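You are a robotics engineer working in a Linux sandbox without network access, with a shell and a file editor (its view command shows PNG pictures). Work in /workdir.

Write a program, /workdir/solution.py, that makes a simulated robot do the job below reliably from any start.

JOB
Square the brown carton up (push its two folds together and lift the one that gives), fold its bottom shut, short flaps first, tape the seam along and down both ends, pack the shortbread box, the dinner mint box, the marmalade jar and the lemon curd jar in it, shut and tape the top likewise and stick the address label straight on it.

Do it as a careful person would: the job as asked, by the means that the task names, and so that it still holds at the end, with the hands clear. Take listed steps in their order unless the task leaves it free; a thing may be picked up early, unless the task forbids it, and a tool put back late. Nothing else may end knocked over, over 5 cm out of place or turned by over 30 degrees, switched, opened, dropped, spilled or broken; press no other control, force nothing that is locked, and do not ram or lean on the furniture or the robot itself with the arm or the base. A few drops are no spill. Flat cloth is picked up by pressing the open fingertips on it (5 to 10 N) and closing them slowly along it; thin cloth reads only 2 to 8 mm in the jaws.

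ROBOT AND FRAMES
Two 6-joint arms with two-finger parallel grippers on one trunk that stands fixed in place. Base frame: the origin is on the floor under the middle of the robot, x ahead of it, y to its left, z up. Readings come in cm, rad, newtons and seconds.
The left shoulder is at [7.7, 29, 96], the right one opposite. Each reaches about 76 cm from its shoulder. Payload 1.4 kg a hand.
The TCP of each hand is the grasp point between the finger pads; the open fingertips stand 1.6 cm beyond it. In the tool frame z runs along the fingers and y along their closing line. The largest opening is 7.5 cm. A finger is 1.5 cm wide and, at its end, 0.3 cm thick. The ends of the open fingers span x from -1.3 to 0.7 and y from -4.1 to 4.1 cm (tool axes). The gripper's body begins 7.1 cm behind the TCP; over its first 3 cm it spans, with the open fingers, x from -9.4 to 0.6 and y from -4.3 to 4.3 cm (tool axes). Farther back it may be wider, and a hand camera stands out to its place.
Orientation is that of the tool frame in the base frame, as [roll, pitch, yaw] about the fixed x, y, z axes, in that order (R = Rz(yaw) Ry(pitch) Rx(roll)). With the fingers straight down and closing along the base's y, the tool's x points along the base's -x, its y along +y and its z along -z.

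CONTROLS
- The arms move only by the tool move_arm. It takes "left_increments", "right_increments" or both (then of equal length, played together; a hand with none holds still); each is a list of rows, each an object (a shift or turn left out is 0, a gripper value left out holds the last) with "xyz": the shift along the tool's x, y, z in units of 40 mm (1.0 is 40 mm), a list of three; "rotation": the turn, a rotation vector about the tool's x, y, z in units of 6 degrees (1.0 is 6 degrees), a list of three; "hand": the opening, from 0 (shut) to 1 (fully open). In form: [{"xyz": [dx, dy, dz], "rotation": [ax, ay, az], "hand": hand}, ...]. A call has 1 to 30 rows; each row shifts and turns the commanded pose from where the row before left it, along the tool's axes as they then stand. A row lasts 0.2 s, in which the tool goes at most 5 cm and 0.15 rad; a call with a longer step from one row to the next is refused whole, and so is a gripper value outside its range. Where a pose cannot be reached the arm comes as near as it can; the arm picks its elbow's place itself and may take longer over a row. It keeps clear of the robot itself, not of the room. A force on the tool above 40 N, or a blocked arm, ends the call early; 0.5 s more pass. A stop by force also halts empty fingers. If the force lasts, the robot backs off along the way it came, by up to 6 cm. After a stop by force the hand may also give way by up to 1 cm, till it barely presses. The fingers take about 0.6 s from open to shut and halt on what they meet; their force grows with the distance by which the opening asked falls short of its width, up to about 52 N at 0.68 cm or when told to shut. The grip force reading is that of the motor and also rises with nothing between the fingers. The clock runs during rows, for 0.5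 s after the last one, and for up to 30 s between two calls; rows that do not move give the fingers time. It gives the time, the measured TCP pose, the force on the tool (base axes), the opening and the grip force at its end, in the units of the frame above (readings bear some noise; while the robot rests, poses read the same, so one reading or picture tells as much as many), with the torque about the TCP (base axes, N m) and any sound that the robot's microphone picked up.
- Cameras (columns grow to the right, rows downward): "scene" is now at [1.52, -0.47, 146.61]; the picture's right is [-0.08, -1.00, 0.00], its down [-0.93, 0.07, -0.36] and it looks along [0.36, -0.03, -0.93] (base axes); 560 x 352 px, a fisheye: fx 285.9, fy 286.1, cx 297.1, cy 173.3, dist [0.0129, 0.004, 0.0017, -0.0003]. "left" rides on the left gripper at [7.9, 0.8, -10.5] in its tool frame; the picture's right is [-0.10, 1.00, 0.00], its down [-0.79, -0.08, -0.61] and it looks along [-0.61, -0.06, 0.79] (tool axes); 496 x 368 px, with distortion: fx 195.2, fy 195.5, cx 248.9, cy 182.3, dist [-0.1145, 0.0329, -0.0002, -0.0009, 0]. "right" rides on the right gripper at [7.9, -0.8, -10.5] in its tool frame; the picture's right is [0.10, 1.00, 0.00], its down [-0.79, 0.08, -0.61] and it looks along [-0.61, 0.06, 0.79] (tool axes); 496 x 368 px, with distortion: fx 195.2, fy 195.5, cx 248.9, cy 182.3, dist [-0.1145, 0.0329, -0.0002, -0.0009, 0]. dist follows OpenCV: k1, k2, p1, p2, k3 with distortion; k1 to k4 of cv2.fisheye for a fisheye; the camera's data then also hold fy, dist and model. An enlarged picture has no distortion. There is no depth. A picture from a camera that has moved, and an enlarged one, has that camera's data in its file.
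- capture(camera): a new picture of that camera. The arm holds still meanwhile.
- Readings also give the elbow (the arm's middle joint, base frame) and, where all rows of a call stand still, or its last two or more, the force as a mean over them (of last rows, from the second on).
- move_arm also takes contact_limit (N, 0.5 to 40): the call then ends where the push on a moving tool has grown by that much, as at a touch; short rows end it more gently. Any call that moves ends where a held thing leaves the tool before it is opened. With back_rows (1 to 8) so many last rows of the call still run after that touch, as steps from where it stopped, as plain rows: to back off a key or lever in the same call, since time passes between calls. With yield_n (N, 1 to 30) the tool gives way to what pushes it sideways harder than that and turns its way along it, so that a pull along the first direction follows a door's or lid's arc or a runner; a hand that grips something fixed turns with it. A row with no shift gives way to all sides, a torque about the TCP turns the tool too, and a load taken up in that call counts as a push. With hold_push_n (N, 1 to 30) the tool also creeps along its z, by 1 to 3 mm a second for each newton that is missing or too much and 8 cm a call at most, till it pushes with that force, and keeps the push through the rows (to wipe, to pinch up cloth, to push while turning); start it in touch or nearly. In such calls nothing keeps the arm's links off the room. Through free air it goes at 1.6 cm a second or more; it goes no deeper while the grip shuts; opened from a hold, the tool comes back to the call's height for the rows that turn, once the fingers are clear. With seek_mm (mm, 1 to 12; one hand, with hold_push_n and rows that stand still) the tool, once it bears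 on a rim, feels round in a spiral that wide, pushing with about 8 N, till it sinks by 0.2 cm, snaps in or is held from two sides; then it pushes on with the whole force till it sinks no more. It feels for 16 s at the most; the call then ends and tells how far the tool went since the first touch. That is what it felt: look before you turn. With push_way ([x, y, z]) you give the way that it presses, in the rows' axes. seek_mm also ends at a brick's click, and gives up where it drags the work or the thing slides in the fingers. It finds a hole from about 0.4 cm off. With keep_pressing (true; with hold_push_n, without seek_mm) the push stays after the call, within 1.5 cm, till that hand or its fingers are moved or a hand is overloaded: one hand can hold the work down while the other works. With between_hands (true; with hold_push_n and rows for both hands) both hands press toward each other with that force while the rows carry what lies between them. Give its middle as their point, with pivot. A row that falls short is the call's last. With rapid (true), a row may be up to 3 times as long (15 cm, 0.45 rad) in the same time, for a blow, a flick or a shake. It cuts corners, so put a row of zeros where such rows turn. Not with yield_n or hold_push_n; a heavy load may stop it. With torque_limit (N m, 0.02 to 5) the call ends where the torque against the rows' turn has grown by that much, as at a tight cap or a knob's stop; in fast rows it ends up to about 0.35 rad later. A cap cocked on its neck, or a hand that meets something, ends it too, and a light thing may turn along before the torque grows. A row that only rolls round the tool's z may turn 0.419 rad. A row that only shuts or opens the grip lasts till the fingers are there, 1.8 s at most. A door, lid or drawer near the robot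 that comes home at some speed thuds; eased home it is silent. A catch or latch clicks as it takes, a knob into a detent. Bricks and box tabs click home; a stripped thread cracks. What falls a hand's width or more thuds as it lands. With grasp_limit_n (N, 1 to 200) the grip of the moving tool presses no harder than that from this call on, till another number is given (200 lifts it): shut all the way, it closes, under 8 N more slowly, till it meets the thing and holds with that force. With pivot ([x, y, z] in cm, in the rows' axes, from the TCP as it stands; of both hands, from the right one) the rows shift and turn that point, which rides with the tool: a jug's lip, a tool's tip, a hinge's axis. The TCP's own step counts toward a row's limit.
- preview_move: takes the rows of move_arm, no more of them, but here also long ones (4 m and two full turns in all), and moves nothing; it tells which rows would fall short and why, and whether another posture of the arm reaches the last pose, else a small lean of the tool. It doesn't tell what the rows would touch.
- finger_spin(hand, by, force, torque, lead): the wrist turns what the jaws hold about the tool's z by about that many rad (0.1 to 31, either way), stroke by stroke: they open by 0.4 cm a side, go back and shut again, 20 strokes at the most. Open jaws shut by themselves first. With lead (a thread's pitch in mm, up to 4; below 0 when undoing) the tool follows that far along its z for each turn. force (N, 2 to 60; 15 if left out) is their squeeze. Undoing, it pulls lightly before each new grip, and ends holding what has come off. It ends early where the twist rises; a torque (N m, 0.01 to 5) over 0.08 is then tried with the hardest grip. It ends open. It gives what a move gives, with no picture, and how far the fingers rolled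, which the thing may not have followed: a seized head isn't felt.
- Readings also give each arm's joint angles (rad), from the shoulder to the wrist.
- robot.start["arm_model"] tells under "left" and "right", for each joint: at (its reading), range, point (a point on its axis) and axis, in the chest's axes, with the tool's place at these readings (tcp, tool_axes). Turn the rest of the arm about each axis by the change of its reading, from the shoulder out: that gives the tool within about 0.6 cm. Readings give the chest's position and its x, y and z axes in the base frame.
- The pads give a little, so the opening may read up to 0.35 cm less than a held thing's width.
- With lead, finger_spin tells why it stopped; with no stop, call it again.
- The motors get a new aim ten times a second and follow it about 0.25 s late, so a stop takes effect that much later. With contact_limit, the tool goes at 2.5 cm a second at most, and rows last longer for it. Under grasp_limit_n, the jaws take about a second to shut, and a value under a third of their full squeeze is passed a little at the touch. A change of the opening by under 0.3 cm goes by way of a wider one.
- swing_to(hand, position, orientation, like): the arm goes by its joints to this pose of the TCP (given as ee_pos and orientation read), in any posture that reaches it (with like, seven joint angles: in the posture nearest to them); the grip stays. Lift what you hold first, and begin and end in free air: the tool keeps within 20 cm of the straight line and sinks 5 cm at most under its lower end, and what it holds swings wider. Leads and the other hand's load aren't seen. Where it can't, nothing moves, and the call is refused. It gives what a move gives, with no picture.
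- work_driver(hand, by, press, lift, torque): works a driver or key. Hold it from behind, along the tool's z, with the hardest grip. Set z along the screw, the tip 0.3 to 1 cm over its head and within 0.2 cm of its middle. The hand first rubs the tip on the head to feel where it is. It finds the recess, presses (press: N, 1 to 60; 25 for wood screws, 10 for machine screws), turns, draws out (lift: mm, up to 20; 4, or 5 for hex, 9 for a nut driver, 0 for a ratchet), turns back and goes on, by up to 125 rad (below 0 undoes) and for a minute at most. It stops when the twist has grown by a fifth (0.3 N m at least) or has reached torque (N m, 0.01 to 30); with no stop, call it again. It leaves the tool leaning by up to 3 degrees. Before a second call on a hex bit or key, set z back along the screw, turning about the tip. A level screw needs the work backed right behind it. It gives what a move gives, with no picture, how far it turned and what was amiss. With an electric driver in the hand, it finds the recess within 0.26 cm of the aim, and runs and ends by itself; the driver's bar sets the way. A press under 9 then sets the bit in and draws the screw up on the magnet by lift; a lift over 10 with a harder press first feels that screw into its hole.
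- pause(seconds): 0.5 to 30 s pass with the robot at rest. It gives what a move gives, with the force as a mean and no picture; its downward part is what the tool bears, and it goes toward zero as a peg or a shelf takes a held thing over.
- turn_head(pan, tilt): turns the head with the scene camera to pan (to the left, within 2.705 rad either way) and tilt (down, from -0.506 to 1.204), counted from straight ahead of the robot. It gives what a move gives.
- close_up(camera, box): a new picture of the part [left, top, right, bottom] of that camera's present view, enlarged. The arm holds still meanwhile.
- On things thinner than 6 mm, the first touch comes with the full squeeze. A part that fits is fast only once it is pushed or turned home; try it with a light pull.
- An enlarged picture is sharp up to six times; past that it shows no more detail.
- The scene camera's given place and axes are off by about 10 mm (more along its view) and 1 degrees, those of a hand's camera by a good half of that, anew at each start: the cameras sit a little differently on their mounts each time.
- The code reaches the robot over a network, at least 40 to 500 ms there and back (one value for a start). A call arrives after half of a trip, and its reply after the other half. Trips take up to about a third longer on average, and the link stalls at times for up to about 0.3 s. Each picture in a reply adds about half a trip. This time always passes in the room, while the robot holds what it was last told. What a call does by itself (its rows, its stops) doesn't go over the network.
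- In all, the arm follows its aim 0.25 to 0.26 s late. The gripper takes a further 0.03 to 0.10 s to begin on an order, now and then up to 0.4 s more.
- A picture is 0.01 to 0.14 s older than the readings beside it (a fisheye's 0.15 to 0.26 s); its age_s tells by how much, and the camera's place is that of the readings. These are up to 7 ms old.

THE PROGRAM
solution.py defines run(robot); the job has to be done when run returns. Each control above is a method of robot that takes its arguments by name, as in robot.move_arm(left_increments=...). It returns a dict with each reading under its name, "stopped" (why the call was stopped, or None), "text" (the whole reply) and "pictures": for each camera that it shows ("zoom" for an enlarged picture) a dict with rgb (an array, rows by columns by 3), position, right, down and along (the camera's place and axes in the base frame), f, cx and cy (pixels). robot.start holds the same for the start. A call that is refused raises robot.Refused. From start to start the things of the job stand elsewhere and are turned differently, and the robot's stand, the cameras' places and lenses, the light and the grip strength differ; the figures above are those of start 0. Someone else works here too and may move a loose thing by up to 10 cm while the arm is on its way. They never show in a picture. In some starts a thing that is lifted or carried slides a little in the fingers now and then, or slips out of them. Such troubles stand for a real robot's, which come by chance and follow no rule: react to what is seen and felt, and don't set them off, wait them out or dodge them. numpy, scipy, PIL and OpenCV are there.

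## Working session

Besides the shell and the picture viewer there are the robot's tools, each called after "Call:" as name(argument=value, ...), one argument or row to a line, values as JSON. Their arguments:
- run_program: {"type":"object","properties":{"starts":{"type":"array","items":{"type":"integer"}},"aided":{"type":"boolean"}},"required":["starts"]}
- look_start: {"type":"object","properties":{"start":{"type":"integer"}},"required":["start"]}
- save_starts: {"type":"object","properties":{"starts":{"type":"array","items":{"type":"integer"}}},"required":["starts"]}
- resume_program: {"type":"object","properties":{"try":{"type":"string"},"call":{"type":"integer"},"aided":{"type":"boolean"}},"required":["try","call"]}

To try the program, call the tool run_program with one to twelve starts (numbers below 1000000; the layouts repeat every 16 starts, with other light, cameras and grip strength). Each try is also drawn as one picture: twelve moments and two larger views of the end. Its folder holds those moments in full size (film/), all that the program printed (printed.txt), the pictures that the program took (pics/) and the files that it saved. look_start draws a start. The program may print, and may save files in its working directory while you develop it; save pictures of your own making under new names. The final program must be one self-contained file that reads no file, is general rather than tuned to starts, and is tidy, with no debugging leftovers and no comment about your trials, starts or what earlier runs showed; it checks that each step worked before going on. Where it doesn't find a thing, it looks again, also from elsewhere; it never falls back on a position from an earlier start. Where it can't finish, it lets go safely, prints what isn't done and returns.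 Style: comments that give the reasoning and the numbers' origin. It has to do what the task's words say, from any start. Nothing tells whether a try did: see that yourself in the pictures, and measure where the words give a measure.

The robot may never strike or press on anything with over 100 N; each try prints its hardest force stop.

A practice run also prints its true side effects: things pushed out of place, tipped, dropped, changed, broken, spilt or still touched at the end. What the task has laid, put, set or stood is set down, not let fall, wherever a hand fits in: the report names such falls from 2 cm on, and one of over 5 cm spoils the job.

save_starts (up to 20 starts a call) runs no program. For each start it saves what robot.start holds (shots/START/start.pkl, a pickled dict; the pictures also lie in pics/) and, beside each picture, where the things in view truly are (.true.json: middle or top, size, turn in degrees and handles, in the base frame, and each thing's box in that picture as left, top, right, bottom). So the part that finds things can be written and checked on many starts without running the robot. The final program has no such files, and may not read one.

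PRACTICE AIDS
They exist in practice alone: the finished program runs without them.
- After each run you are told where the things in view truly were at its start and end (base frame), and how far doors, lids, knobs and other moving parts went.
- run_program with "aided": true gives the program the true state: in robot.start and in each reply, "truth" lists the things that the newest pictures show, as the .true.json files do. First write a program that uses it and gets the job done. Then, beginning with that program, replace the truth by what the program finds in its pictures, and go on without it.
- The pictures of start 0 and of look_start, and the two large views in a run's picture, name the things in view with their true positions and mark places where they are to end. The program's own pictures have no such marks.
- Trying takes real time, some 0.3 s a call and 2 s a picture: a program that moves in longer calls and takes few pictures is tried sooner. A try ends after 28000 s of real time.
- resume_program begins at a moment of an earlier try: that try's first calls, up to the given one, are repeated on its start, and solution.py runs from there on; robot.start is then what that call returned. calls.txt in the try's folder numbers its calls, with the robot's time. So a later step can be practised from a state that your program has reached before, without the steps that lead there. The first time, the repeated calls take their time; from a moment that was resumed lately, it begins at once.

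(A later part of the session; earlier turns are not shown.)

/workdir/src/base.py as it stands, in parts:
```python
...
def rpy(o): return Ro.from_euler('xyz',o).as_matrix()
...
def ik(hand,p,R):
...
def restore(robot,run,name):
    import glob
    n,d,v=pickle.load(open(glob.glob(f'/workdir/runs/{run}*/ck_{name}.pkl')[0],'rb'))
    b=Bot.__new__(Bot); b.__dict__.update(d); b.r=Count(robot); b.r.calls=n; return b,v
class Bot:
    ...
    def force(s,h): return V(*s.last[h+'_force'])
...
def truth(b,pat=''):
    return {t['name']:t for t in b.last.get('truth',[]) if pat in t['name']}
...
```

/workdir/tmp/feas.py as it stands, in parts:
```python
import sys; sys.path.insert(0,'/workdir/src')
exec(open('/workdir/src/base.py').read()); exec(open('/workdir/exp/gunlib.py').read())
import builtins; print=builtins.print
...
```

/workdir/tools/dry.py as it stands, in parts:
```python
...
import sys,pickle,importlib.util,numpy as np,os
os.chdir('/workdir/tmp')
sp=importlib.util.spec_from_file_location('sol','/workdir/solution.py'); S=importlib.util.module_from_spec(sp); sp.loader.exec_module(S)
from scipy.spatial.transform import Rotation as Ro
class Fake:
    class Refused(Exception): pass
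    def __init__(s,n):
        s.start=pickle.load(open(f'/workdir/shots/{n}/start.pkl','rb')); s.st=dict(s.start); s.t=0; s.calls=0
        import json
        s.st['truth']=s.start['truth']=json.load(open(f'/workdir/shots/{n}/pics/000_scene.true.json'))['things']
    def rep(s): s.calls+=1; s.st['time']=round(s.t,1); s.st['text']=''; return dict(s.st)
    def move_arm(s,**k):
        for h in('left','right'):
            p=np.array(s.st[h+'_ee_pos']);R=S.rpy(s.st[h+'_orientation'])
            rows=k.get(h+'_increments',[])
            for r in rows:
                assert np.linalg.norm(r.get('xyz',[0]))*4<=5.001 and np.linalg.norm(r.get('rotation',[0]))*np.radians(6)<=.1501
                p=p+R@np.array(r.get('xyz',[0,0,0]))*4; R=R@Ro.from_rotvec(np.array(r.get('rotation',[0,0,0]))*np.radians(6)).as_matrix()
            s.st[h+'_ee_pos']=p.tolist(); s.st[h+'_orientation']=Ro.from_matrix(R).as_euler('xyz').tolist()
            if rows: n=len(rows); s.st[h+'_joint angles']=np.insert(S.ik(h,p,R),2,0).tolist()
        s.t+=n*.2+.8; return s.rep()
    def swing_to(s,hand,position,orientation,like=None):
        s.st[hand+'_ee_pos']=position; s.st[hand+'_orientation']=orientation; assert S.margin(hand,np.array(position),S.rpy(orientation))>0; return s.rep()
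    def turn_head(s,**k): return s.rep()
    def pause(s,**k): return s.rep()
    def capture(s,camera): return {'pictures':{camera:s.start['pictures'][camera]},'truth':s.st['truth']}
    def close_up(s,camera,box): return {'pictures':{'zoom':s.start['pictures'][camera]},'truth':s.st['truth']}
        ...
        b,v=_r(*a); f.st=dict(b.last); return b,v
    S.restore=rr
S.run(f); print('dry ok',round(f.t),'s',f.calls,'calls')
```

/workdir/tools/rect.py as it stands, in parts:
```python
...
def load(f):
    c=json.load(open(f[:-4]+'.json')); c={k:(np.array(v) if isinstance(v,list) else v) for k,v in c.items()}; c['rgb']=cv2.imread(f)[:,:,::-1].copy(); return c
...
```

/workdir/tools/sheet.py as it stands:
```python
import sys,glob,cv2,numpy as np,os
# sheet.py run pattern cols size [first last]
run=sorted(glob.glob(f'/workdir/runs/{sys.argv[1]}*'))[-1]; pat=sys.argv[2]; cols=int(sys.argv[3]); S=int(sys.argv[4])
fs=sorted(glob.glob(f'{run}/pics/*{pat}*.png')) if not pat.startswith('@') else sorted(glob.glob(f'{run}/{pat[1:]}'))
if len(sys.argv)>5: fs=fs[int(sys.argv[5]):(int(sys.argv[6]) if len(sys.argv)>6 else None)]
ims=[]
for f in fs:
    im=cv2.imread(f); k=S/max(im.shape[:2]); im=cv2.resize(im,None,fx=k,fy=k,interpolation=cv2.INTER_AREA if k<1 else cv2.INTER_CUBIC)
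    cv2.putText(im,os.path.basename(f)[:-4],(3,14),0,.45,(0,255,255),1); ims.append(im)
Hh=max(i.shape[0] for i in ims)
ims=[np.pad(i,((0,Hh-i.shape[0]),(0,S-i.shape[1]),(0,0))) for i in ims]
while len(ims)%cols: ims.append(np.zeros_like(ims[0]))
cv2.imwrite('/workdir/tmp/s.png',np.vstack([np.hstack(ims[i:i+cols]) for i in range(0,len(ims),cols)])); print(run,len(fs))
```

```bash
mkdir -p /workdir/s2; cd /workdir/s2; cat > a_geom.py <<'E'
import math

import cv2
import numpy as np
from scipy.optimize import least_squares

# ---------------------------------------------------------------- geometry
# Lengths are in cm and forces in N. Angles are in degrees, except for joints.

X, Y, Z = np.eye(3)
I3 = np.eye(3)
ZERO = np.zeros(3)
norm = np.linalg.norm


def V(*a):
    return np.array(a, float)


def unit(v):
    return v / norm(v)


def cross(a, b):
    return V(a[1] * b[2] - a[2] * b[1], a[2] * b[0] - a[0] * b[2], a[0] * b[1] - a[1] * b[0])


def sin(a):
    return math.sin(math.radians(a))


def cos(a):
    return math.cos(math.radians(a))


def wrap(a, period=360):
    return (a + period / 2) % period - period / 2


def heading(a):
    """The level direction at azimuth a."""
    return V(cos(a), sin(a), 0)


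def azimuth(v):
    return math.degrees(math.atan2(v[1], v[0]))


def rmat(v):
    """Rotation vector (rad) to matrix."""
    return cv2.Rodrigues(np.array(v, float))[0]


def rvec(R):
    """Matrix to rotation vector (rad), exact for small turns too."""
    v = V(R[2, 1] - R[1, 2], R[0, 2] - R[2, 0], R[1, 0] - R[0, 1]) / 2
    s, c = norm(v), (np.trace(R) - 1) / 2
    if c < -0.99:
        return cv2.Rodrigues(R)[0].ravel()
    return v * (math.atan2(s, c) / s if s > 1e-9 else 1.0)


def rot(axis, a):
    return rmat(unit(axis) * math.radians(a))


def frame(z, x):
    """The axes with the given z, and x as near the given one as can be."""
    z = unit(z)
    x = unit(x - z * (x @ z))
    return np.column_stack([x, cross(z, x), z])


DOWN = frame(-Z, -X)


class Failed(Exception):
    """A step could not be done."""

E
cat > b_kin.py <<'E'

# ---------------------------------------------------------------- the arms' model
# Link lengths and joint ranges are those of robot.start["arm_model"]. Its third
# joint is fixed, which leaves six: pan, three pitches, wrist yaw and roll.

SIDE = {'left': 1, 'right': -1}
OTHER = {'left': 'right', 'right': 'left'}
LOW = V(-2.583, -1.536, 0.035, -1.536, 0.035, -2.059)
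HIGH = V(3.019, 2.059, 3.054, 1.536, 3.107, 2.059)
UPPER, FORE, CRANK = 26.4, math.hypot(24.5, 6), math.atan2(6, 24.5)
WRIST = V(-4.4, 0, -16.63)          # where the yaw and roll axes meet, in tool axes
SPRING = V(80, 80, 80, 10, 10, 10)  # N m per rad by which a joint lags its command
TIP = V(0, 0, 1.5)


def solve(hand, p, R):
    """Joint angles for a TCP pose, and how far each is from its limit (rad, below 0 if past)."""
    s = SIDE[hand]
    w = p + R @ WRIST - V(6, 30 * s, 96)
    pan = math.atan2(w[1], w[0])
    ca, sa = math.cos(pan), math.sin(pan)
    (xx, _, zx), (xy, _, zy), (xz, _, zz) = ca * R[0] + sa * R[1], ca * R[1] - sa * R[0], R[2]
    yaw, pitch = math.asin(max(-1, min(1, zy))), math.atan2(-zx, -zz)
    ct, st, cb, sb = math.cos(pitch), math.sin(pitch), math.cos(yaw), math.sin(yaw)
    roll = math.atan2(-(st * sb * xx + cb * xy + ct * sb * xz), st * xz - ct * xx)
    r, h = math.hypot(w[0], w[1]) - 2 + 7.4 * st, w[2] + 7.4 * ct
    d = math.hypot(r, h)
    bend = math.acos(max(-1, min(1, (d * d - UPPER ** 2 - FORE ** 2) / (2 * UPPER * FORE))))
    lift = math.atan2(r, h) - math.atan2(FORE * math.sin(bend), UPPER + FORE * math.cos(bend))
    elbow = bend + CRANK
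    wrist = (pitch - lift - elbow) % (2 * math.pi) - math.pi
    q = V(-s * pan, lift, elbow, wrist, math.pi / 2 + s * yaw, s * roll)
    slack = np.minimum(q - LOW, HIGH - q)
    slack[2] = min(HIGH[2] - elbow, (UPPER + FORE - d) / 8)  # the straight elbow is a limit too
    return q, slack


def links(hand, q):
    """Shoulder, elbow and wrist-pitch points, the last link's axes, and the TCP pose."""
    s = SIDE[hand]
    R = rmat((0, 0, -s * q[0]))
    shoulder = V(6, 30 * s, 96) + 2 * R[:, 0]
    elbow = shoulder + UPPER * (R @ V(math.sin(q[1]), 0, math.cos(q[1])))
    knuckle = elbow + R @ rmat((0, q[1] + q[2] - math.pi / 2, 0)) @ V(24.5, 0, 6)
    link = R @ rmat((0, q[1] + q[2] + q[3] - math.pi, 0))
    R = link @ rmat((s * (q[4] - math.pi / 2), 0, 0)) @ rmat((0, 0, s * q[5])) @ DOWN
    return shoulder, elbow, knuckle, link, knuckle - 7.4 * link[:, 2] - R @ WRIST, R


def tool_pose(hand, q):
    return links(hand, q)[4:]


def jacobian(hand, q):
    """Tool shift (m) and turn (rad) per rad of each joint."""
    p, R = tool_pose(hand, q)
    moved = [tool_pose(hand, q + 1e-5 * e) for e in np.eye(6)]
    return np.array([np.r_[(p2 - p) / 100, rvec(R2 @ R.T)] for p2, R2 in moved]).T / 1e-5


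def deflection(hand, q, force, at=TIP, torque=ZERO):
    """The joints are springs: so far they must be told beyond q to exert a force at a tool point."""
    arm = tool_pose(hand, q)[1] @ at / 100
    return jacobian(hand, q).T @ np.r_[force, torque + cross(arm, force)] / SPRING


# The gripper as spheres (x, y, z, radius) in tool axes. A finger is a triangular plate: its
# edge on the camera's side is straight, the other slopes back to a heel. It thickens outward
# from 0.3 cm at the tip to 2.8 cm at its root.
FINGER_XZ = [(0.4, 1.3), (-0.5, 1.3), (0.3, 0), (-1.5, 0.1), (0.1, -1.4), (-2.4, -1.1), (-1.2, -2.4),
             (-0.2, -3), (-3.5, -2.5), (-2.4, -3.9), (-4.6, -3.9), (-0.6, -4.7), (-6, -5.4),
             (-0.8, -6.2), (-3.2, -6), (-8.1, -6.4)]
FINGER = np.array([(x, r, z, r) for x, z in FINGER_XZ for r in [0.15 + 0.16 * (1.6 - z)]])
PALM = np.array([(x, y, -8.3, 1.3) for x in (-8.2, -5.7, -3.1, -0.6) for y in (-3.1, -1, 1, 3.1)]
                + [(-4.4, 0, z, 3) for z in (-10.8, -13, -15)]
                + [(x, 0, -12, 0.7) for x in (-0.5, 1, 2.5, 4, 5.5)] + [(8.3, 0, -11.6, 2.1)])
N_FINGER = 2 * len(FINGER)


def spheres(hand, q, gap, load=None):
    """The whole arm as spheres in the base frame, the fingers first."""
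    shoulder, elbow, knuckle, link, p, R = links(hand, q)
    finger = FINGER + (0, gap / 2, 0, 0)
    tool = np.vstack([finger, finger * (1, -1, 1, 1), PALM] + ([] if load is None else [load]))
    tool[:, :3] = p + tool[:, :3] @ R.T
    wrist = knuckle + np.array([(0, 0, 0), (0, 0, -5), (3.5, 0, -5), (6.5, 0, -5)]) @ link.T
    fore = elbow + np.outer(np.linspace(0, 0.85, 7), knuckle - elbow)
    upper = shoulder + np.outer(np.linspace(0.4, 0.85, 4), elbow - shoulder)
    return np.vstack([tool, np.c_[np.vstack([wrist, fore, upper]), np.full(15, 4.0)]])


class Room:
    """Named blocks (middle, axes, size) that the arms keep clear of."""

    def __init__(self):
        # The robot's own deck and the pole that carries its head.
        self.blocks = {'deck': (V(4.5, 0, 84), I3, V(24, 86, 10)), 'pole': (V(-4, 0, 120), I3, V(6, 6, 70))}

    def put(self, name, middle, axes, size):
        self.blocks[name] = (middle, axes, V(*size))

    def drop(self, prefix):
        self.blocks = {k: v for k, v in self.blocks.items() if not k.startswith(prefix)}

    def gauge(self, touch=(), ignore=(), others=None):
        """A function that gives each sphere's clearance. Fingers may meet the blocks in touch."""
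        names = [k for k in self.blocks if not k.startswith(tuple(ignore))]
        middle, axes, size = (np.array([self.blocks[k][i] for k in names]) for i in range(3))
        free = np.array([k.startswith(tuple(touch)) for k in names])

        def clearance(s):
            d = np.abs((s[None, :, :3] - middle[:, None]) @ axes) - size[:, None] / 2
            d = norm(np.maximum(d, 0), axis=2) + np.minimum(d.max(2), 0)
            d[free, :N_FINGER] = 99
            d = d.min(0)
            if others is not None:
                d = np.minimum(d, (norm(s[:, None, :3] - others[:, :3], axis=2) - others[:, 3]).min(1))
            return d - s[:, 3]
        return clearance


def fit_pose(hand, point, at, R0, gauge=None, gap=0.0, weight=I3, room=1.0, spare=0.12, load=None):
    """The joint angles that put the tool point `at` on `point`, turned as near R0 as the joint
    limits (with `spare` rad left) and the obstacles (with `room` cm left) allow. `weight` says
    how much a turn about each of its rows counts. Also returns the worst shortfall."""
    def state(v):
        R = rmat(v) @ R0
        q, slack = solve(hand, point - R @ at, R)
        short = [10 * np.maximum(0, spare - slack)]
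        if gauge:
            short.append(np.maximum(0, room - gauge(spheres(hand, q, gap, load))))
        return q, np.concatenate(short)

    q, short = state(ZERO)
    if short.max() > 0:
        v = least_squares(lambda v: np.r_[weight @ v, 4 * state(v)[1]], ZERO, max_nfev=40, xtol=1e-4).x
        q, short = state(v)
    return q, short.max()


def find_path(hand, q0, q1, gauge, gap, load=None, room=2.0):
    """Way points in joint space from q0 to q1: straight if that is free, else by two random
    trees, shortened afterwards. A sphere that is nearer than `room` to something at either end
    may stay that near."""
    def clear(q):
        return gauge(spheres(hand, q, gap, load))

    c0, c1 = clear(q0), clear(q1)

    def free(q):
        near = [np.where(c < room, c - 0.25, room) + max(0, 6 * norm(q - e) - 2) for c, e in ((c0, q0), (c1, q1))]
        return q[2] > CRANK + 0.2 and np.all(clear(q) >= np.minimum(room, np.minimum(*near)))

    def edge(a, b):
        n = int(np.abs((b - a) * V(50, 50, 45, 28, 22, 14)).sum() / 2) + 2
        order = sorted(range(1, n), key=lambda k: -(k & -k))
        return all(free(a + (b - a) * k / n) for k in order)

    if edge(q0, q1):
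        return [q1]
    rng = np.random.default_rng(0)
    trees = [[[q0]], [[q1]]]
    for k in range(1500):
        mine, theirs = trees[k % 2], trees[1 - k % 2]
        aim = np.clip(q0 + (q1 - q0) * rng.random() + rng.normal(0, 0.25 + k / 1500, 6), LOW + 0.1, HIGH - 0.1)
        branch = min(mine, key=lambda b: norm(b[-1] - aim))
        q = branch[-1] + (aim - branch[-1]) * min(1, rng.uniform(0.15, 0.7) / norm(aim - branch[-1]))
        if not (free(q) and edge(branch[-1], q)):
            continue
        mine.append(branch + [q])
        for meet in sorted(theirs, key=lambda b: norm(b[-1] - q))[:2]:
            if edge(q, meet[-1]):
                path = mine[-1] + meet[::-1]
                path = path[::-1] if k % 2 else path
                for _ in range(40):
                    u, v = sorted(rng.uniform(0, len(path) - 1, 2))
                    a, b = (path[int(w)] + (path[int(w) + 1] - path[int(w)]) * (w % 1) for w in (u, v))
                    if int(u) < int(v) and edge(a, b):
                        path = path[:int(u) + 1] + [a, b] + path[int(v) + 1:]
                return path[1:]
    raise Failed(f'no free way for the {hand} arm')

E
cat > c_motion.py <<'E'

# ---------------------------------------------------------------- moving

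class Stopped(Failed):
    """A move ended early."""


class Arms:
    """Both arms: what they read, what they were last told, and how to move them."""

    def __init__(self, robot):
        self.robot = robot
        self.last = robot.start
        self.room = Room()
        self.told = {h: self.joints(h) for h in SIDE}
        self.load = {h: None for h in SIDE}  # spheres of what a hand carries, in tool axes

    def pose(self, hand):
        r, p, y = self.last[hand + '_orientation']
        return V(*self.last[hand + '_ee_pos']), rmat(y * Z) @ rmat(p * Y) @ rmat(r * X)

    def point(self, hand, at=TIP):
        p, R = self.pose(hand)
        return p + R @ at

    def joints(self, hand):
        return solve(hand, *self.pose(hand))[0]

    def gap(self, hand):
        return self.last[hand + '_finger_gap']

    def gauge(self, hand, touch=(), ignore=(), other=None):
        """Clearance from the room and from the other arm (as it stands, or at the joints given)."""
        o = OTHER[hand]
        q = self.joints(o) if other is None else other
        return self.room.gauge(touch, ignore, spheres(o, q, self.gap(o), self.load[o]))

    def move(self, ways, gaps=None, speed=15.0, rest=0, **options):
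        """Play joint way points, {hand: [q, ...]}, with the hands in step, at a speed in cm/s.
        `gaps` are finger openings in cm, and `rest` rows at the end let things settle."""
        poses = {h: [tool_pose(h, self.told[h])] for h in ways}
        here = {h: self.told[h] for h in ways}
        step, turn = min(4.6, speed / 5), min(0.14, max(0.04, speed / 110))
        for k in range(max(len(w) for w in ways.values())):
            there = {h: w[min(k, len(w) - 1)] for h, w in ways.items()}
            n = 1
            while True:
                leg = {h: [tool_pose(h, here[h] + (there[h] - here[h]) * i / n) for i in range(n + 1)] for h in ways}
                worst = max(max(norm(b[0] - a[0]) / step, norm(rvec(a[1].T @ b[1])) / turn)
                            for v in leg.values() for a, b in zip(v, v[1:]))
                if worst <= 1:
                    break
                n = max(n + 1, int(n * worst))
            for h in ways:
                poses[h] += leg[h][1:]
            here = there
        rows = {}
        for h, v in poses.items():
            v = v + v[-1:] * rest
            rows[h] = [{'xyz': (R.T @ (p2 - p) / 4).tolist(), 'rotation': (np.degrees(rvec(R.T @ R2)) / 6).tolist()}
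                       for (p, R), (p2, R2) in zip(v, v[1:])]
            if gaps and h in gaps:
                rows[h][0]['hand'] = min(1.0, gaps[h] / 7.5)
        for i in range(0, len(rows[h]), 30):
            self.last = self.robot.move_arm(**{h + '_increments': r[i:i + 30] for h, r in rows.items()}, **options)
            if self.last['stopped'] or 'short by' in self.last['text'] or 'out of reach' in self.last['text']:
                # After a stop the robot aims both arms at where they stand.
                for h in SIDE if self.last['stopped'] else ways:
                    self.told[h] = self.joints(h)
                raise Stopped(self.last['stopped'] or 'a pose is out of reach')
        self.told.update(here)

    def grip(self, hand, gap, **options):
        self.move({hand: [self.told[hand]]}, {hand: gap}, rest=2, **options)

    def line(self, hand, q0, p1, R1=None):
        """Joint way points that take the TCP straight from the pose at q0 to a new one."""
        p0, R0 = tool_pose(hand, q0)
        turn = ZERO if R1 is None else rvec(R1 @ R0.T)
        n = int(max(norm(p1 - p0) / 2.5, norm(turn) / 0.12)) + 1
        return [reach(hand, p0 + (p1 - p0) * k / n, rmat(turn * k / n) @ R0) for k in range(1, n + 1)]

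    def shift(self, hand, by, **options):
        q = self.told[hand]
        self.move({hand: self.line(hand, q, tool_pose(hand, q)[0] + by)}, **options)

    def travel(self, hand, q, gap=None, touch=(), ignore=(), speed=22.0):
        """Go to a posture round whatever is in the way."""
        wide = max(self.gap(hand), gap or 0)
        path = find_path(hand, self.told[hand], q, self.gauge(hand, touch, ignore), wide, self.load[hand])
        self.move({hand: path}, None if gap is None else {hand: gap}, speed)


def reach(hand, p, R, at=ZERO):
    """Joints for a pose of a tool point, leaning the tool where a joint would hit its limit."""
    q, short = fit_pose(hand, p + R @ (TIP - at), TIP, R, spare=0.05)
    if short > 0.3:
        raise Failed(f'the {hand} arm cannot reach {np.round(p)}')
    return q


def pressing(hand, q, force, at=TIP, torque=ZERO):
    """The command that holds the arm at q while it exerts a force."""
    q = np.clip(q + deflection(hand, q, force, at, torque), LOW + 0.03, HIGH - 0.03)
    q[2] = max(q[2], CRANK + 0.12)
    return q

E
cat > dev.py <<'E'

# ---------------------------------------------------------------- dev only
import pickle, builtins, glob, time
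np.set_printoptions(precision=2,suppress=True,linewidth=220)
_LOG=None
def log(*a):
    global _LOG
    if _LOG is None: _LOG=open('log.txt','w')
    builtins.print(*a,file=_LOG,flush=True)
print=log
class Count:
    def __init__(s,r): s._r=r; s.calls=0; s.start=r.start; s.Refused=r.Refused; s.truth={t['name']:t for t in r.start.get('truth',[])}; s.now=dict(s.truth)
    def __getattr__(s,k):
        if k.startswith('_'): raise AttributeError(k)
        f=getattr(s._r,k)
        def g(**a):
            s.calls+=1; r=f(**a)
            if 'truth' in r: s.now={t['name']:t for t in r['truth']}; s.truth.update(s.now)
            if r.get('stopped'): print('STOP',s.calls,r['stopped'])
            for l in r.get('text','').split('\n'):
                if 'short by' in l or 'out of reach' in l or 'sound' in l.lower() or 'microphone' in l: print('  !!',s.calls,l[:250])
            return r
        return g
def save(b,name,**v):
    r=b.robot; b.robot=None
    pickle.dump((r.calls,r.truth,{k:(x.__dict__ if type(x).__module__==__name__ else x) for k,x in b.__dict__.items()},{k:type(x).__name__ for k,x in b.__dict__.items() if type(x).__module__==__name__},v),open(f'ck_{name}.pkl','wb')); b.robot=r; print('== ckpt',name,'call',r.calls,'t',b.last['time'])
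def restore(robot,run,name,cls=None):
    n,tr,d,ty,v=pickle.load(open(glob.glob(f'/workdir/runs/{run}*/ck_{name}.pkl')[0],'rb'))
    cls=cls or Arms; b=cls.__new__(cls); b.__dict__.update(d)
    for k,t in ty.items(): o=globals()[t].__new__(globals()[t]); o.__dict__.update(d[k]); b.__dict__[k]=o
    b.robot=Count(robot); b.robot.calls=n; b.robot.truth=tr; return b,v
def dproject(c,P):
    d=np.atleast_2d(P)-c['position']; x,y,z=d@c['right'],d@c['down'],d@c['along']; k=c.get('dist')
    r=np.hypot(x,y)+1e-12; t=np.arctan2(r,z); s=t*(1+k[0]*t**2+k[1]*t**4+k[2]*t**6+k[3]*t**8)/r
    return np.column_stack([c['cx']+c['f']*x*s,c['cy']+c['fy']*y*s])[0]
def head(b,pan,tilt):
    b.last=b.robot.turn_head(pan=pan,tilt=tilt); b.scene=b.robot.capture(camera='scene')['pictures']['scene']
def zoom(b,P,size):
    c=b.scene; u,v=dproject(c,np.asarray(P,float)); w=size/2/norm(P-c['position'])*c['f']; H,W=c['rgb'].shape[:2]
    return b.robot.close_up(camera='scene',box=[int(max(0,u-w)),int(max(0,v-w)),int(min(W,u+w)),int(min(H,v+w))])['pictures']['zoom']
def flaps(b):
    t=b.robot.now; g=lambda k:t.get('brown carton '+k,{}).get('now',np.nan); c=t.get('brown carton',{})
    return f"C{c.get('centre')} y{c.get('yaw')} t{c.get('tilt')} wall {g('left wall'):.0f} bot "+' '.join(f"{g(k+' bottom flap'):.0f}" for k in('left','right','front','back'))+' top '+' '.join(f"{g(k+' top flap'):.0f}" for k in('left','right','front','back'))
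def whois(b,h,q,gap,**k):
    s=spheres(h,q,gap,b.load[h]); best=[]
    for n in b.room.blocks:
        if n.startswith(tuple(k.get('ignore',()))): continue
        r=Room(); r.blocks={n:b.room.blocks[n]}; d=r.gauge(k.get('touch',()))(s); best.append((round(d.min(),1),n,int(d.argmin())))
    o=OTHER[h]; t=spheres(o,k.get('other',b.joints(o)),b.gap(o),b.load[o]); d=norm(s[:,None,:3]-t[:,:3],axis=2)-t[:,3]-s[:,3:]
    best.append((round(d.min(),1),'arm',np.unravel_index(d.argmin(),d.shape)))
    return [(float(a),n,str(i)) for a,n,i in sorted(best,key=lambda x:x[0])[:2]]
E
cat > ../tools/mk2.sh <<'E'
#!/bin/bash
cd /workdir; cat s2/a_geom.py s2/b_kin.py s2/c_motion.py s2/dev.py "$@" > solution.py; python3 -m py_compile solution.py
E
chmod +x ../tools/mk2.sh; cd ..; echo > tmp/empty.py; tools/mk2.sh tmp/empty.py; python3 - <<'E'
import sys,time; sys.path.insert(0,'/workdir')
import solution as S, numpy as np
ns={}; exec(open('/workdir/src/base.py').read(),ns)
rng=np.random.default_rng(0); e=0
for i in range(300):
    h='left' if i%2 else 'right'; q=rng.uniform(S.LOW+.1,S.HIGH-.1); q[0]*=.3;q[1]=rng.uniform(0,1); q[2]=rng.uniform(.8,2)
    p,R=S.tool_pose(h,q); p2,R2=ns['fk'](h,q); e=max(e,abs(p-p2).max(),abs(R-R2).max(),abs(S.solve(h,p,R)[0]-q).max())
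print(e)
r=S.Room()
for i in range(15): r.put(str(i),S.V(50,0,74),S.I3,(1,2,3))
g=r.gauge(others=S.spheres('left',q,3)); t=time.time()
for i in range(1000): g(S.spheres(h,q,3))
print(time.time()-t)
E
```

```text
5.684341886080802e-14
0.37964415550231934
```

```bash
cd /workdir; cat > exp/boxlib.py <<'E'
HALF={'left':11.9,'right':11.9,'far':8.5,'near':8.5}
class Carton:
    def __init__(s,c,psi,rim):
        s.c=V(c[0],c[1],rim); s.u=heading(psi); s.w=cross(s.u,Z); s.ang=dict.fromkeys(HALF,0.)
    def out(s,k): return {'left':s.u,'right':-s.u,'far':s.w,'near':-s.w}[k]
    def flap(s,k,a):
        o=s.out(k); return s.c+o*HALF[k]+Z*(0 if k in SIDE else .4), Z*cos(a)-o*sin(a), o*cos(a)+Z*sin(a)
    def put(s,room,**ang):
        s.ang.update(ang); A=np.column_stack([s.u,-s.w,Z]); h=s.c[2]-74
        room.put('box body',s.c-Z*h/2,A,(24.3,17.3,h))
        for k,a in s.ang.items():
            hinge,along,n=s.flap(k,a)
            room.put('box flap '+k,hinge+along*4.25,np.column_stack([along,cross(n,along),n]),(8.5,16.2 if k in SIDE else 24.2,.4))
def truebox(b,rim):
    t=b.robot.truth; w=[V(*t['brown carton '+k+' wall']['centre']) for k in('left','right')]
    d=w[0]-w[1]; d*=np.sign(d[1]); return Carton((w[0]+w[1])/2,azimuth(d),rim)
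def furnish(b):
    r=b.room; r.put('table',V(60,-8,69),I3,(60,100,10))
    for n,t in b.robot.truth.items():
        if 'size' in t and 'centre' in t and 'carton' not in n:
            if 'label' in n: r.put('dispenser',V(*t['centre'][:2],77.7)+V(3,0,0),I3,(16,13,7.6))
            else: r.put(n,V(*t['centre']),rot(Z,t['yaw']),t['size'])
    r.put('microwave',V(75,62,100),I3,(34,36,60)); r.put('leaflet',V(82,0,95),I3,(4,45,40))
def IN(inw,be): return frame(inw*sin(be)-Z*cos(be),inw*cos(be)+Z*sin(be))
def OUT(inw,be): return frame(inw*sin(be)-Z*cos(be),-inw*cos(be)-Z*sin(be))
def fromold(robot,run,name):
    n,d,v=pickle.load(open(glob.glob(f'/workdir/runs/{run}*/ck_{name}.pkl')[0],'rb'))
    b=Arms(robot); b.last=d['last']; b.told={h:solve(h,*d['cmd'][h])[0] for h in SIDE}; b.scene=d['scene']
    b.robot=Count(robot); b.robot.calls=n
    for t in json.load(open('/workdir/shots/0/pics/000_scene.true.json'))['things']+b.last['truth']: b.robot.truth[t['name']]=t
    return b,v
import json
E
cat > exp/e19.py <<'E'
def run(robot):
    b,v=fromold(robot,'017','hang'); z0=v['z0']; furnish(b)
    def cl(F,P,psi,th,back=0):
        u=heading(psi); w={}
        for h,s in SIDE.items():
            R=rot(Z,psi-90)@rot(Y,th)@rot(X,-42*s)@DOWN
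            q,sh=fit_pose(h,P+s*u*(12.3+back),TIP,R)
            w[h]=[pressing(h,q,-F*s*u+Z*(F>0)*.6)]
        b.move(w,speed=10); print(F,P,psi,th,flaps(b))
    cl(12,V(41,-5,94.5),100,10); cl(12,V(41,-14,94.5),115,10); cl(12,V(41,-14,91.5),115,10); cl(12,V(41,-14,90),115,10); cl(0,V(41,-14,90),115,10,1); cl(0,V(41,-14,91),115,0,5)
    zoom(b,V(41,-14,92),50)
    c=truebox(b,92.6); c.put(b.room); print(c.c,azimuth(c.u))
    save(b,'stand',c=c.__dict__)
    def fold(a,r=6,off=.35,F=0,go=False):
        w={}; c.put(b.room,left=a,right=a); info=[]
        for h in SIDE:
            hinge,along,n=c.flap(h,a); p=hinge+r*along+off*n
            E=V(-.7,0,1.6) if a<60 else V(0,0,1.9)
            R=OUT(-c.out(h),np.interp(a,[0,90,130],[55,45,42]))
            q,sh=fit_pose(h,p,E,R,None,7.5,np.array([n,c.w,8*along]))
            w[h]=[pressing(h,q,-F*n,E)]; info.append((round(sh,2),whois(b,h,q,7.5,touch=['box flap '+h])))
        if go:
            for h in SIDE: b.travel(h,w[h][0],7.5)
        else: b.move(w,speed=10)
        print(a,F,flaps(b),info)
    fold(0,off=3,go=True); fold(0)
    for a,F in ((20,2),(45,3),(70,4),(90,5),(115,5)): fold(a,F=F,r=6 if a<80 else 5.5)
    zoom(b,c.c,45)
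    fold(92,r=4,F=6)
    save(b,'short',c=c.__dict__)
E
python3 - <<'E'
s=open('/workdir/tools/dry.py').read()
s=s.replace("S.rpy(","_rpy(").replace("S.ik(h,p,R)","S.solve(h,p,R)[0]").replace("class Fake:","_rpy=lambda o: Ro.from_euler('xyz',o).as_matrix()\nclass Fake:")
s=s.replace("""    S.restore=rr
""","""    S.restore=rr
if hasattr(S,'fromold'):
    _o=S.fromold
    def ro(*a):
        b,v=_o(*a); f.st=dict(b.last); return b,v
    S.fromold=ro
""").replace("s.st['text']=''","s.st['text']=''; s.st['stopped']=None").replace("            if rows: n=len(rows)","            for r in rows:\n                if 'hand' in r: s.st[h+'_finger_gap']=r['hand']*7.5\n            if rows: n=len(rows)")
open('/workdir/tools/dry2.py','w').write(s)
E
tools/mk2.sh exp/boxlib.py exp/e19.py; python3 tools/dry2.py 0; cut -c1-330 tmp/log.txt
```

```text
12 [41.  -5.  94.5] 100 10 C[32.8, 0.5, 91.4] y-101.0 t88 wall 114 bot 0 -0 0 0 top 0 -0 nan nan
12 [ 41.  -14.   94.5] 115 10 C[32.8, 0.5, 91.4] y-101.0 t88 wall 114 bot 0 -0 0 0 top 0 -0 nan nan
12 [ 41.  -14.   91.5] 115 10 C[32.8, 0.5, 91.4] y-101.0 t88 wall 114 bot 0 -0 0 0 top 0 -0 nan nan
12 [ 41. -14.  90.] 115 10 C[32.8, 0.5, 91.4] y-101.0 t88 wall 114 bot 0 -0 0 0 top 0 -0 nan nan
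0 [ 41. -14.  90.] 115 10 C[32.8, 0.5, 91.4] y-101.0 t88 wall 114 bot 0 -0 0 0 top 0 -0 nan nan
0 [ 41. -14.  91.] 115 0 C[32.8, 0.5, 91.4] y-101.0 t88 wall 114 bot 0 -0 0 0 top 0 -0 nan nan
[41.3  2.5 92.6] 79.6111421845304
== ckpt stand call 45 t 8.8Traceback (most recent call last):
  File "/workdir/tools/dry2.py", line 43, in <module>
    S.run(f); print('dry ok',round(f.t),'s',f.calls,'calls')
    ~~~~~^^^
  File "/workdir/solution.py", line 477, in run
    fold(0,off=3,go=True); fold(0)
    ~~~~^^^^^^^^^^^^^^^^^
  File "/workdir/solution.py", line 474, in fold
    for h in SIDE: b.travel(h,w[h][0],7.5)
                   ~~~~~~~~^^^^^^^^^^^^^^^
  File "/workdir/solution.py", line 351, in travel
    path = find_path(hand, self.told[hand], q, self.gauge(hand, touch, ignore), wide, self.load[hand])
  File "/workdir/solution.py", line 260, in find_path
    raise Failed(f'no free way for the {hand} arm')
sol.Failed: no free way for the left arm
```

```bash
cd /workdir; sed -i 's/^def truebox(b,rim):/import os\ndef truebox(b,rim,dry=None):\n    if dry and os.environ.get("DRY"): return Carton(*dry,rim)/' exp/boxlib.py; sed -i 's/c=truebox(b,92.6)/c=truebox(b,92.6,((41,-14),115))/' exp/e19.py; sed -i 's/^os.chdir/os.environ["DRY"]="1"; os.chdir/' tools/dry2.py; tools/mk2.sh exp/boxlib.py exp/e19.py; python3 tools/dry2.py 0; cut -c78-330 tmp/log.txt | tail -9
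```

```text
dry ok 26 s 15 calls
p.float64(0.0), [(5.1, 'box flap far', '5'), (5.1, 'box flap near', '21')]), (np.float64(0.01), [(2.5, 'box flap near', '8'), (3.9, 'box flap far', '24')])]
p.float64(0.0), [(3.6, 'box flap far', '5'), (3.6, 'box flap near', '21')]), (np.float64(0.01), [(2.4, 'box flap near', '9'), (3.9, 'box flap far', '20')])]
np.float64(0.0), [(3.1, 'box flap far', '9'), (3.1, 'box flap near', '25')]), (np.float64(0.0), [(2.3, 'box flap near', '8'), (3.6, 'box flap far', '20')])]
np.float64(0.0), [(2.3, 'box flap far', '13'), (2.3, 'box flap near', '29')]), (np.float64(0.01), [(1.9, 'box flap near', '10'), (3.1, 'box flap far', '23')])]
np.float64(0.0), [(1.8, 'box flap far', '13'), (1.8, 'box flap near', '29')]), (np.float64(0.01), [(1.5, 'box flap near', '13'), (2.1, 'box flap far', '26')])]
np.float64(0.0), [(0.3, 'box body', '0'), (1.8, 'box flap far', '13')]), (np.float64(0.0), [(0.3, 'box body', '0'), (0.9, 'box flap near', '13')])]
(np.float64(0.0), [(-2.0, 'box body', '0'), (1.8, 'box flap far', '13')]), (np.float64(0.0), [(-2.2, 'box body', '0'), (1.0, 'box flap near', '13')])]
np.float64(0.0), [(0.2, 'box body', '0'), (1.8, 'box flap far', '14')]), (np.float64(0.0), [(0.1, 'box body', '0'), (0.8, 'box flap near', '13')])]
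```

Call:
resume_program(
  try="017_start0",
  call=38,
  aided=true,
)

```text
start 0: the program ran to its end; ended at 61 s after 17 calls; force stops 0; side effects: gift carton left bottom is still touched; gift carton right bottom is still touched; picture: runs/023_start0/film.png
truly, at the start (base frame, cm): shortbread box middle [65.5, 14.0, 75.8], turned 95.0 degrees; brown carton inside top [43.0, 0.0, 82.8], turned -90.0 degrees; dinner mint box middle [66.2, -5.2, 75.5], turned 116.0 degrees; marmalade jar middle [49.9, 34.3, 77.0], turned 111.0 degrees; lemon curd jar middle [41.6, 35.6, 77.0], turned -94.0 degrees; address label middle [68.5, -23.5, 81.5], turned -90.0 degrees; brown carton left bottom flap middle [38.5, 3.5, 74.9], turned to 0.0 degrees (shut 90.0, open 0.0); brown carton front bottom flap middle [38.1, 0.0, 74.2], turned to 0.0 degrees (shut 90.0, open 0.0); brown carton left wall middle [47.5, 3.5, 74.9], turned to 2.0 degrees (shut 90.0, open 0.0); red tape gun middle [51.4, -41.6, 76.9], turned 10.0 degrees; brown carton right bottom flap middle [38.5, -20.5, 74.5], turned to -0.0 degrees (shut 90.0, open 0.0); brown carton left top flap middle [56.5, 3.5, 74.9], turned to 0.0 degrees (shut 90.0, open 0.0); brown carton back bottom flap middle [38.1, -17.0, 75.2], turned to 0.0 degrees (shut 90.0, open 0.0); brown carton back wall middle [47.5, -17.0, 75.2], turned to 178.0 degrees (shut 90.0, open 0.0); microwave timer dial middle [58.0, 46.6, 100.7], turned to 0.0 degrees (shut 0.0, open 300.0); microwave power dial middle [58.0, 46.6, 110.4], turned to 180.0 degrees (shut 0.0, open 180.0)
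truly, at the end (base frame, cm): brown carton middle [32.3, -12.4, 87.6], turned -98.0 degrees; shortbread box middle [65.5, 14.0, 75.8], turned 95.0 degrees; brown carton inside top [40.9, -13.6, 92.1], turned -98.0 degrees; marmalade jar middle [49.9, 34.3, 77.0], turned 111.0 degrees; address label middle [68.5, -23.5, 81.5], turned -90.0 degrees; brown carton left bottom flap middle [42.1, -4.8, 89.6], turned to 129.5 degrees (shut 90.0, open 0.0); brown carton right bottom flap middle [39.8, -21.4, 91.5], turned to 100.8 degrees (shut 90.0, open 0.0); brown carton left wall middle [42.6, -1.5, 87.6], turned to 90.2 degrees (shut 90.0, open 0.0); brown carton right wall middle [39.3, -25.6, 87.6], turned to 90.2 degrees (shut 90.0, open 0.0); brown carton left top flap middle [42.6, -1.5, 78.7], turned to 0.0 degrees (shut 90.0, open 0.0); brown carton front bottom flap middle [32.3, -12.4, 97.0], turned to -0.1 degrees (shut 90.0, open 0.0); brown carton back wall middle [49.5, -14.7, 87.6], turned to 89.8 degrees (shut 90.0, open 0.0); brown carton back bottom flap middle [49.6, -14.7, 97.0], turned to -1.3 degrees (shut 90.0, open 0.0); brown carton right top flap middle [39.3, -25.7, 78.7], turned to -1.2 degrees (shut 90.0, open 0.0); brown carton front top flap middle [32.3, -12.4, 78.3], turned to -0.4 degrees (shut 90.0, open 0.0); brown carton back top flap middle [49.4, -14.7, 78.3], turned to 1.8 degrees (shut 90.0, open 0.0)
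truly, parts that move: brown carton left bottom flap turns from 90 (shut) to 0 (open) degrees: 0 at the start, 0 to 129.6 on the way, 129.5 at the end; brown carton front bottom flap turns from 90 (shut) to 0 (open) degrees: 0 at the start, -0.1 to 0 on the way, -0.1 at the end; brown carton left wall turns from 90 (shut) to 0 (open) degrees: 2 at the start, 2 to 135 on the way, 90.2 at the end; brown carton right bottom flap turns from 90 (shut) to 0 (open) degrees: -0 at the start, -0 to 110.5 on the way, 100.8 at the end; brown carton left top flap turns from 90 (shut) to 0 (open) degrees: 0 at the start, 0 to 0 on the way, 0 at the end; brown carton back bottom flap turns from 90 (shut) to 0 (open) degrees: 0 at the start, -1.4 to 0 on the way, -1.3 at the end; brown carton back wall turns from 90 (shut) to 0 (open) degrees: 178 at the start, 45 to 178 on the way, 89.8 at the end; microwave timer dial turns from 0 (shut) to 300 (open) degrees: 0 at the start, 0 to 0 on the way, 0 at the end
```

```bash
cd /workdir; cut -c1-110 runs/023*/log.txt; python3 tools/sheet.py 023 zoom 4 400 -2
```

```text
12 [41.  -5.  94.5] 100 10 C[33.9, -7.4, 90.7] y-95.0 t82 wall 115 bot 1 -0 0 0 top 0 -0 nan 0
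12 [ 41.  -14.   94.5] 115 10 C[33.2, -17.5, 87.6] y-113.0 t84 wall 135 bot 2 0 -0 -0 top 0 -0 nan -0
12 [ 41.  -14.   91.5] 115 10 C[33.2, -17.5, 87.6] y-112.0 t90 wall 135 bot 3 0 -0 -1 top 0 -1 nan -0
12 [ 41. -14.  90.] 115 10 C[33.3, -17.5, 87.6] y-112.0 t90 wall 135 bot 4 0 -0 -1 top 0 -1 nan 0
0 [ 41. -14.  90.] 115 10 C[31.9, -14.2, 87.6] y-100.0 t90 wall 103 bot 1 0 -0 -1 top 0 -1 1 nan
0 [ 41. -14.  91.] 115 0 C[31.9, -13.2, 87.6] y-98.0 t90 wall 95 bot 1 0 -0 -1 top 0 -1 nan nan
[ 40.6  -13.65  92.6 ] 82.43650410293282
== ckpt stand call 45 t 44.5
0 0 C[31.9, -13.2, 87.6] y-98.0 t90 wall 95 bot 1 0 -0 -1 top 0 -1 nan nan [(np.float64(0.0), [(5.1, 'box flap
0 0 C[31.9, -13.2, 87.6] y-98.0 t90 wall 95 bot 1 0 -0 -1 top 0 -1 nan nan [(np.float64(0.0), [(3.6, 'box flap
20 2 C[32.1, -12.4, 87.6] y-98.0 t90 wall 90 bot 11 13 -0 -1 top 0 -1 nan nan [(np.float64(0.0), [(3.1, 'box f
45 3 C[32.1, -12.4, 87.6] y-98.0 t90 wall 90 bot 35 37 -0 -1 top 0 -1 nan nan [(np.float64(0.0), [(2.3, 'box f
70 4 C[32.2, -12.4, 87.6] y-98.0 t90 wall 90 bot 58 58 -0 -1 top 0 -1 nan nan [(np.float64(0.0), [(1.8, 'box f
90 5 C[32.3, -12.4, 87.6] y-98.0 t90 wall 90 bot 89 76 -0 -1 top 0 -1 nan nan [(np.float64(0.0), [(0.3, 'box b
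115 5 C[32.3, -12.4, 87.6] y-98.0 t90 wall 90 bot 128 110 -0 -1 top 0 -1 nan nan [(np.float64(0.0), [(-2.0, 'b
92 6 C[32.3, -12.4, 87.6] y-98.0 t90 wall 90 bot 130 101 -0 -1 top 0 -1 -0 nan [(np.float64(0.0), [(0.2, 'box 
== ckpt short call 55 t 60.6
/workdir/runs/023_start0 2
```

View /workdir/tmp/s.png

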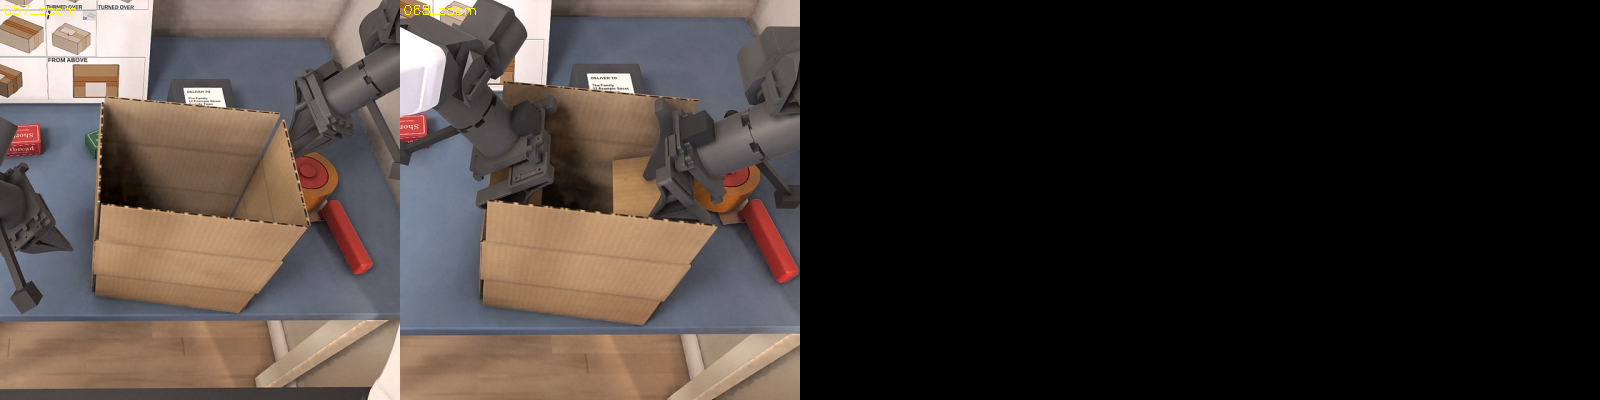

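```bash
cd /workdir; tools/mk2.sh exp/boxlib.py; cat > tmp/feas2.py <<'E'
import sys; sys.path.insert(0,'/workdir')
from solution import *
import builtins; print=builtins.print
room=Room(); room.put('table',V(60,-8,69),I3,(100,100,10)); g=room.gauge()
def rng_(h,P,psi,kind):
    u=heading(psi); s=SIDE[h]; ok=[]
    for ph in range(-90,61,5):
        bs=[]
        for be in (range(50,86,5) if kind is OUT else range(25,86,5)):
            R=rot(u,ph)@kind(-s*u,be); p=P+s*u*12.2-R@TIP; q,sl=solve(h,p,R)
            if sl.min()>.1 and g(spheres(h,q,7.5)).min()>1.5: bs.append(be)
        if bs: ok.append(ph)
    return f'{ok[0]:4d}..{ok[-1]:3d}' if ok else '    --   '
for P,psi in (((48,0,82.5),90),((31,-3,82.5),101),((33,-10,82.5),85),((46,-19,82.5),71),((38,-13,82.5),72),((49,-3,82.5),100),((42,-8,82.5),82),
   ((41,-14,91),115),((41,-14,91),90),((35,-14,91),115),((35,-14,91),90),((38,-8,91),100),((41,-14,88),115),((35,-14,88),115),((41,-14,82),115),((35,-14,82),115)):
    print(P,psi,*[f'{h[0]}{k.__name__:3s} {rng_(h,V(*P),psi,k)} |' for h in SIDE for k in (OUT,IN)])
E
python3 tmp/feas2.py
```

```text
(48, 0, 82.5) 90 lOUT  -75.. 30 | lIN   -90.. 30 | rOUT  -75.. 30 | rIN   -90.. 30 |
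(31, -3, 82.5) 101 lOUT  -25.. 60 | lIN    50.. 60 | rOUT  -60.. 35 | rIN   -70.. 40 |
(33, -10, 82.5) 85 lOUT  -50.. 60 | lIN   -55.. 60 | rOUT  -45.. 40 | rIN   -55.. 50 |
(46, -19, 82.5) 71 lOUT  -90..  0 | lIN   -90.. -5 | rOUT  -70.. 30 | rIN   -70.. 35 |
(38, -13, 82.5) 72 lOUT  -75.. 35 | lIN   -90.. 30 | rOUT  -45.. 50 | rIN   -45.. 55 |
(49, -3, 82.5) 100 lOUT  -60.. 60 | lIN   -65.. 50 | rOUT  -80..  5 | rIN   -90..  5 |
(42, -8, 82.5) 82 lOUT  -65.. 40 | lIN   -70.. 35 | rOUT  -65.. 35 | rIN   -65.. 45 |
(41, -14, 91) 115 lOUT  -75.. 60 | lIN   -75..-70 | rOUT     --    | rIN   -85.. -5 |
(41, -14, 91) 90 lOUT  -75.. 60 | lIN   -90..-45 | rOUT  -80..  5 | rIN   -85.. 10 |
(35, -14, 91) 115 lOUT  -60.. 60 | lIN      --    | rOUT     --    | rIN   -85..  0 |
(35, -14, 91) 90 lOUT  -75.. 60 | lIN   -75..-50 | rOUT    0.. 10 | rIN   -85.. 15 |
(38, -8, 91) 100 lOUT  -70.. 60 | lIN   -75..-55 | rOUT  -80..  5 | rIN   -85.. 10 |
(41, -14, 88) 115 lOUT  -65.. 60 | lIN      --    | rOUT     --    | rIN   -85.. -5 |
(35, -14, 88) 115 lOUT  -50.. 60 | lIN      --    | rOUT     --    | rIN   -85..  5 |
(41, -14, 82) 115 lOUT  -45.. 60 | lIN      --    | rOUT     --    | rIN   -85..  5 |
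(35, -14, 82) 115 lOUT  -35.. 60 | lIN      --    | rOUT     --    | rIN   -85.. 15 |
```

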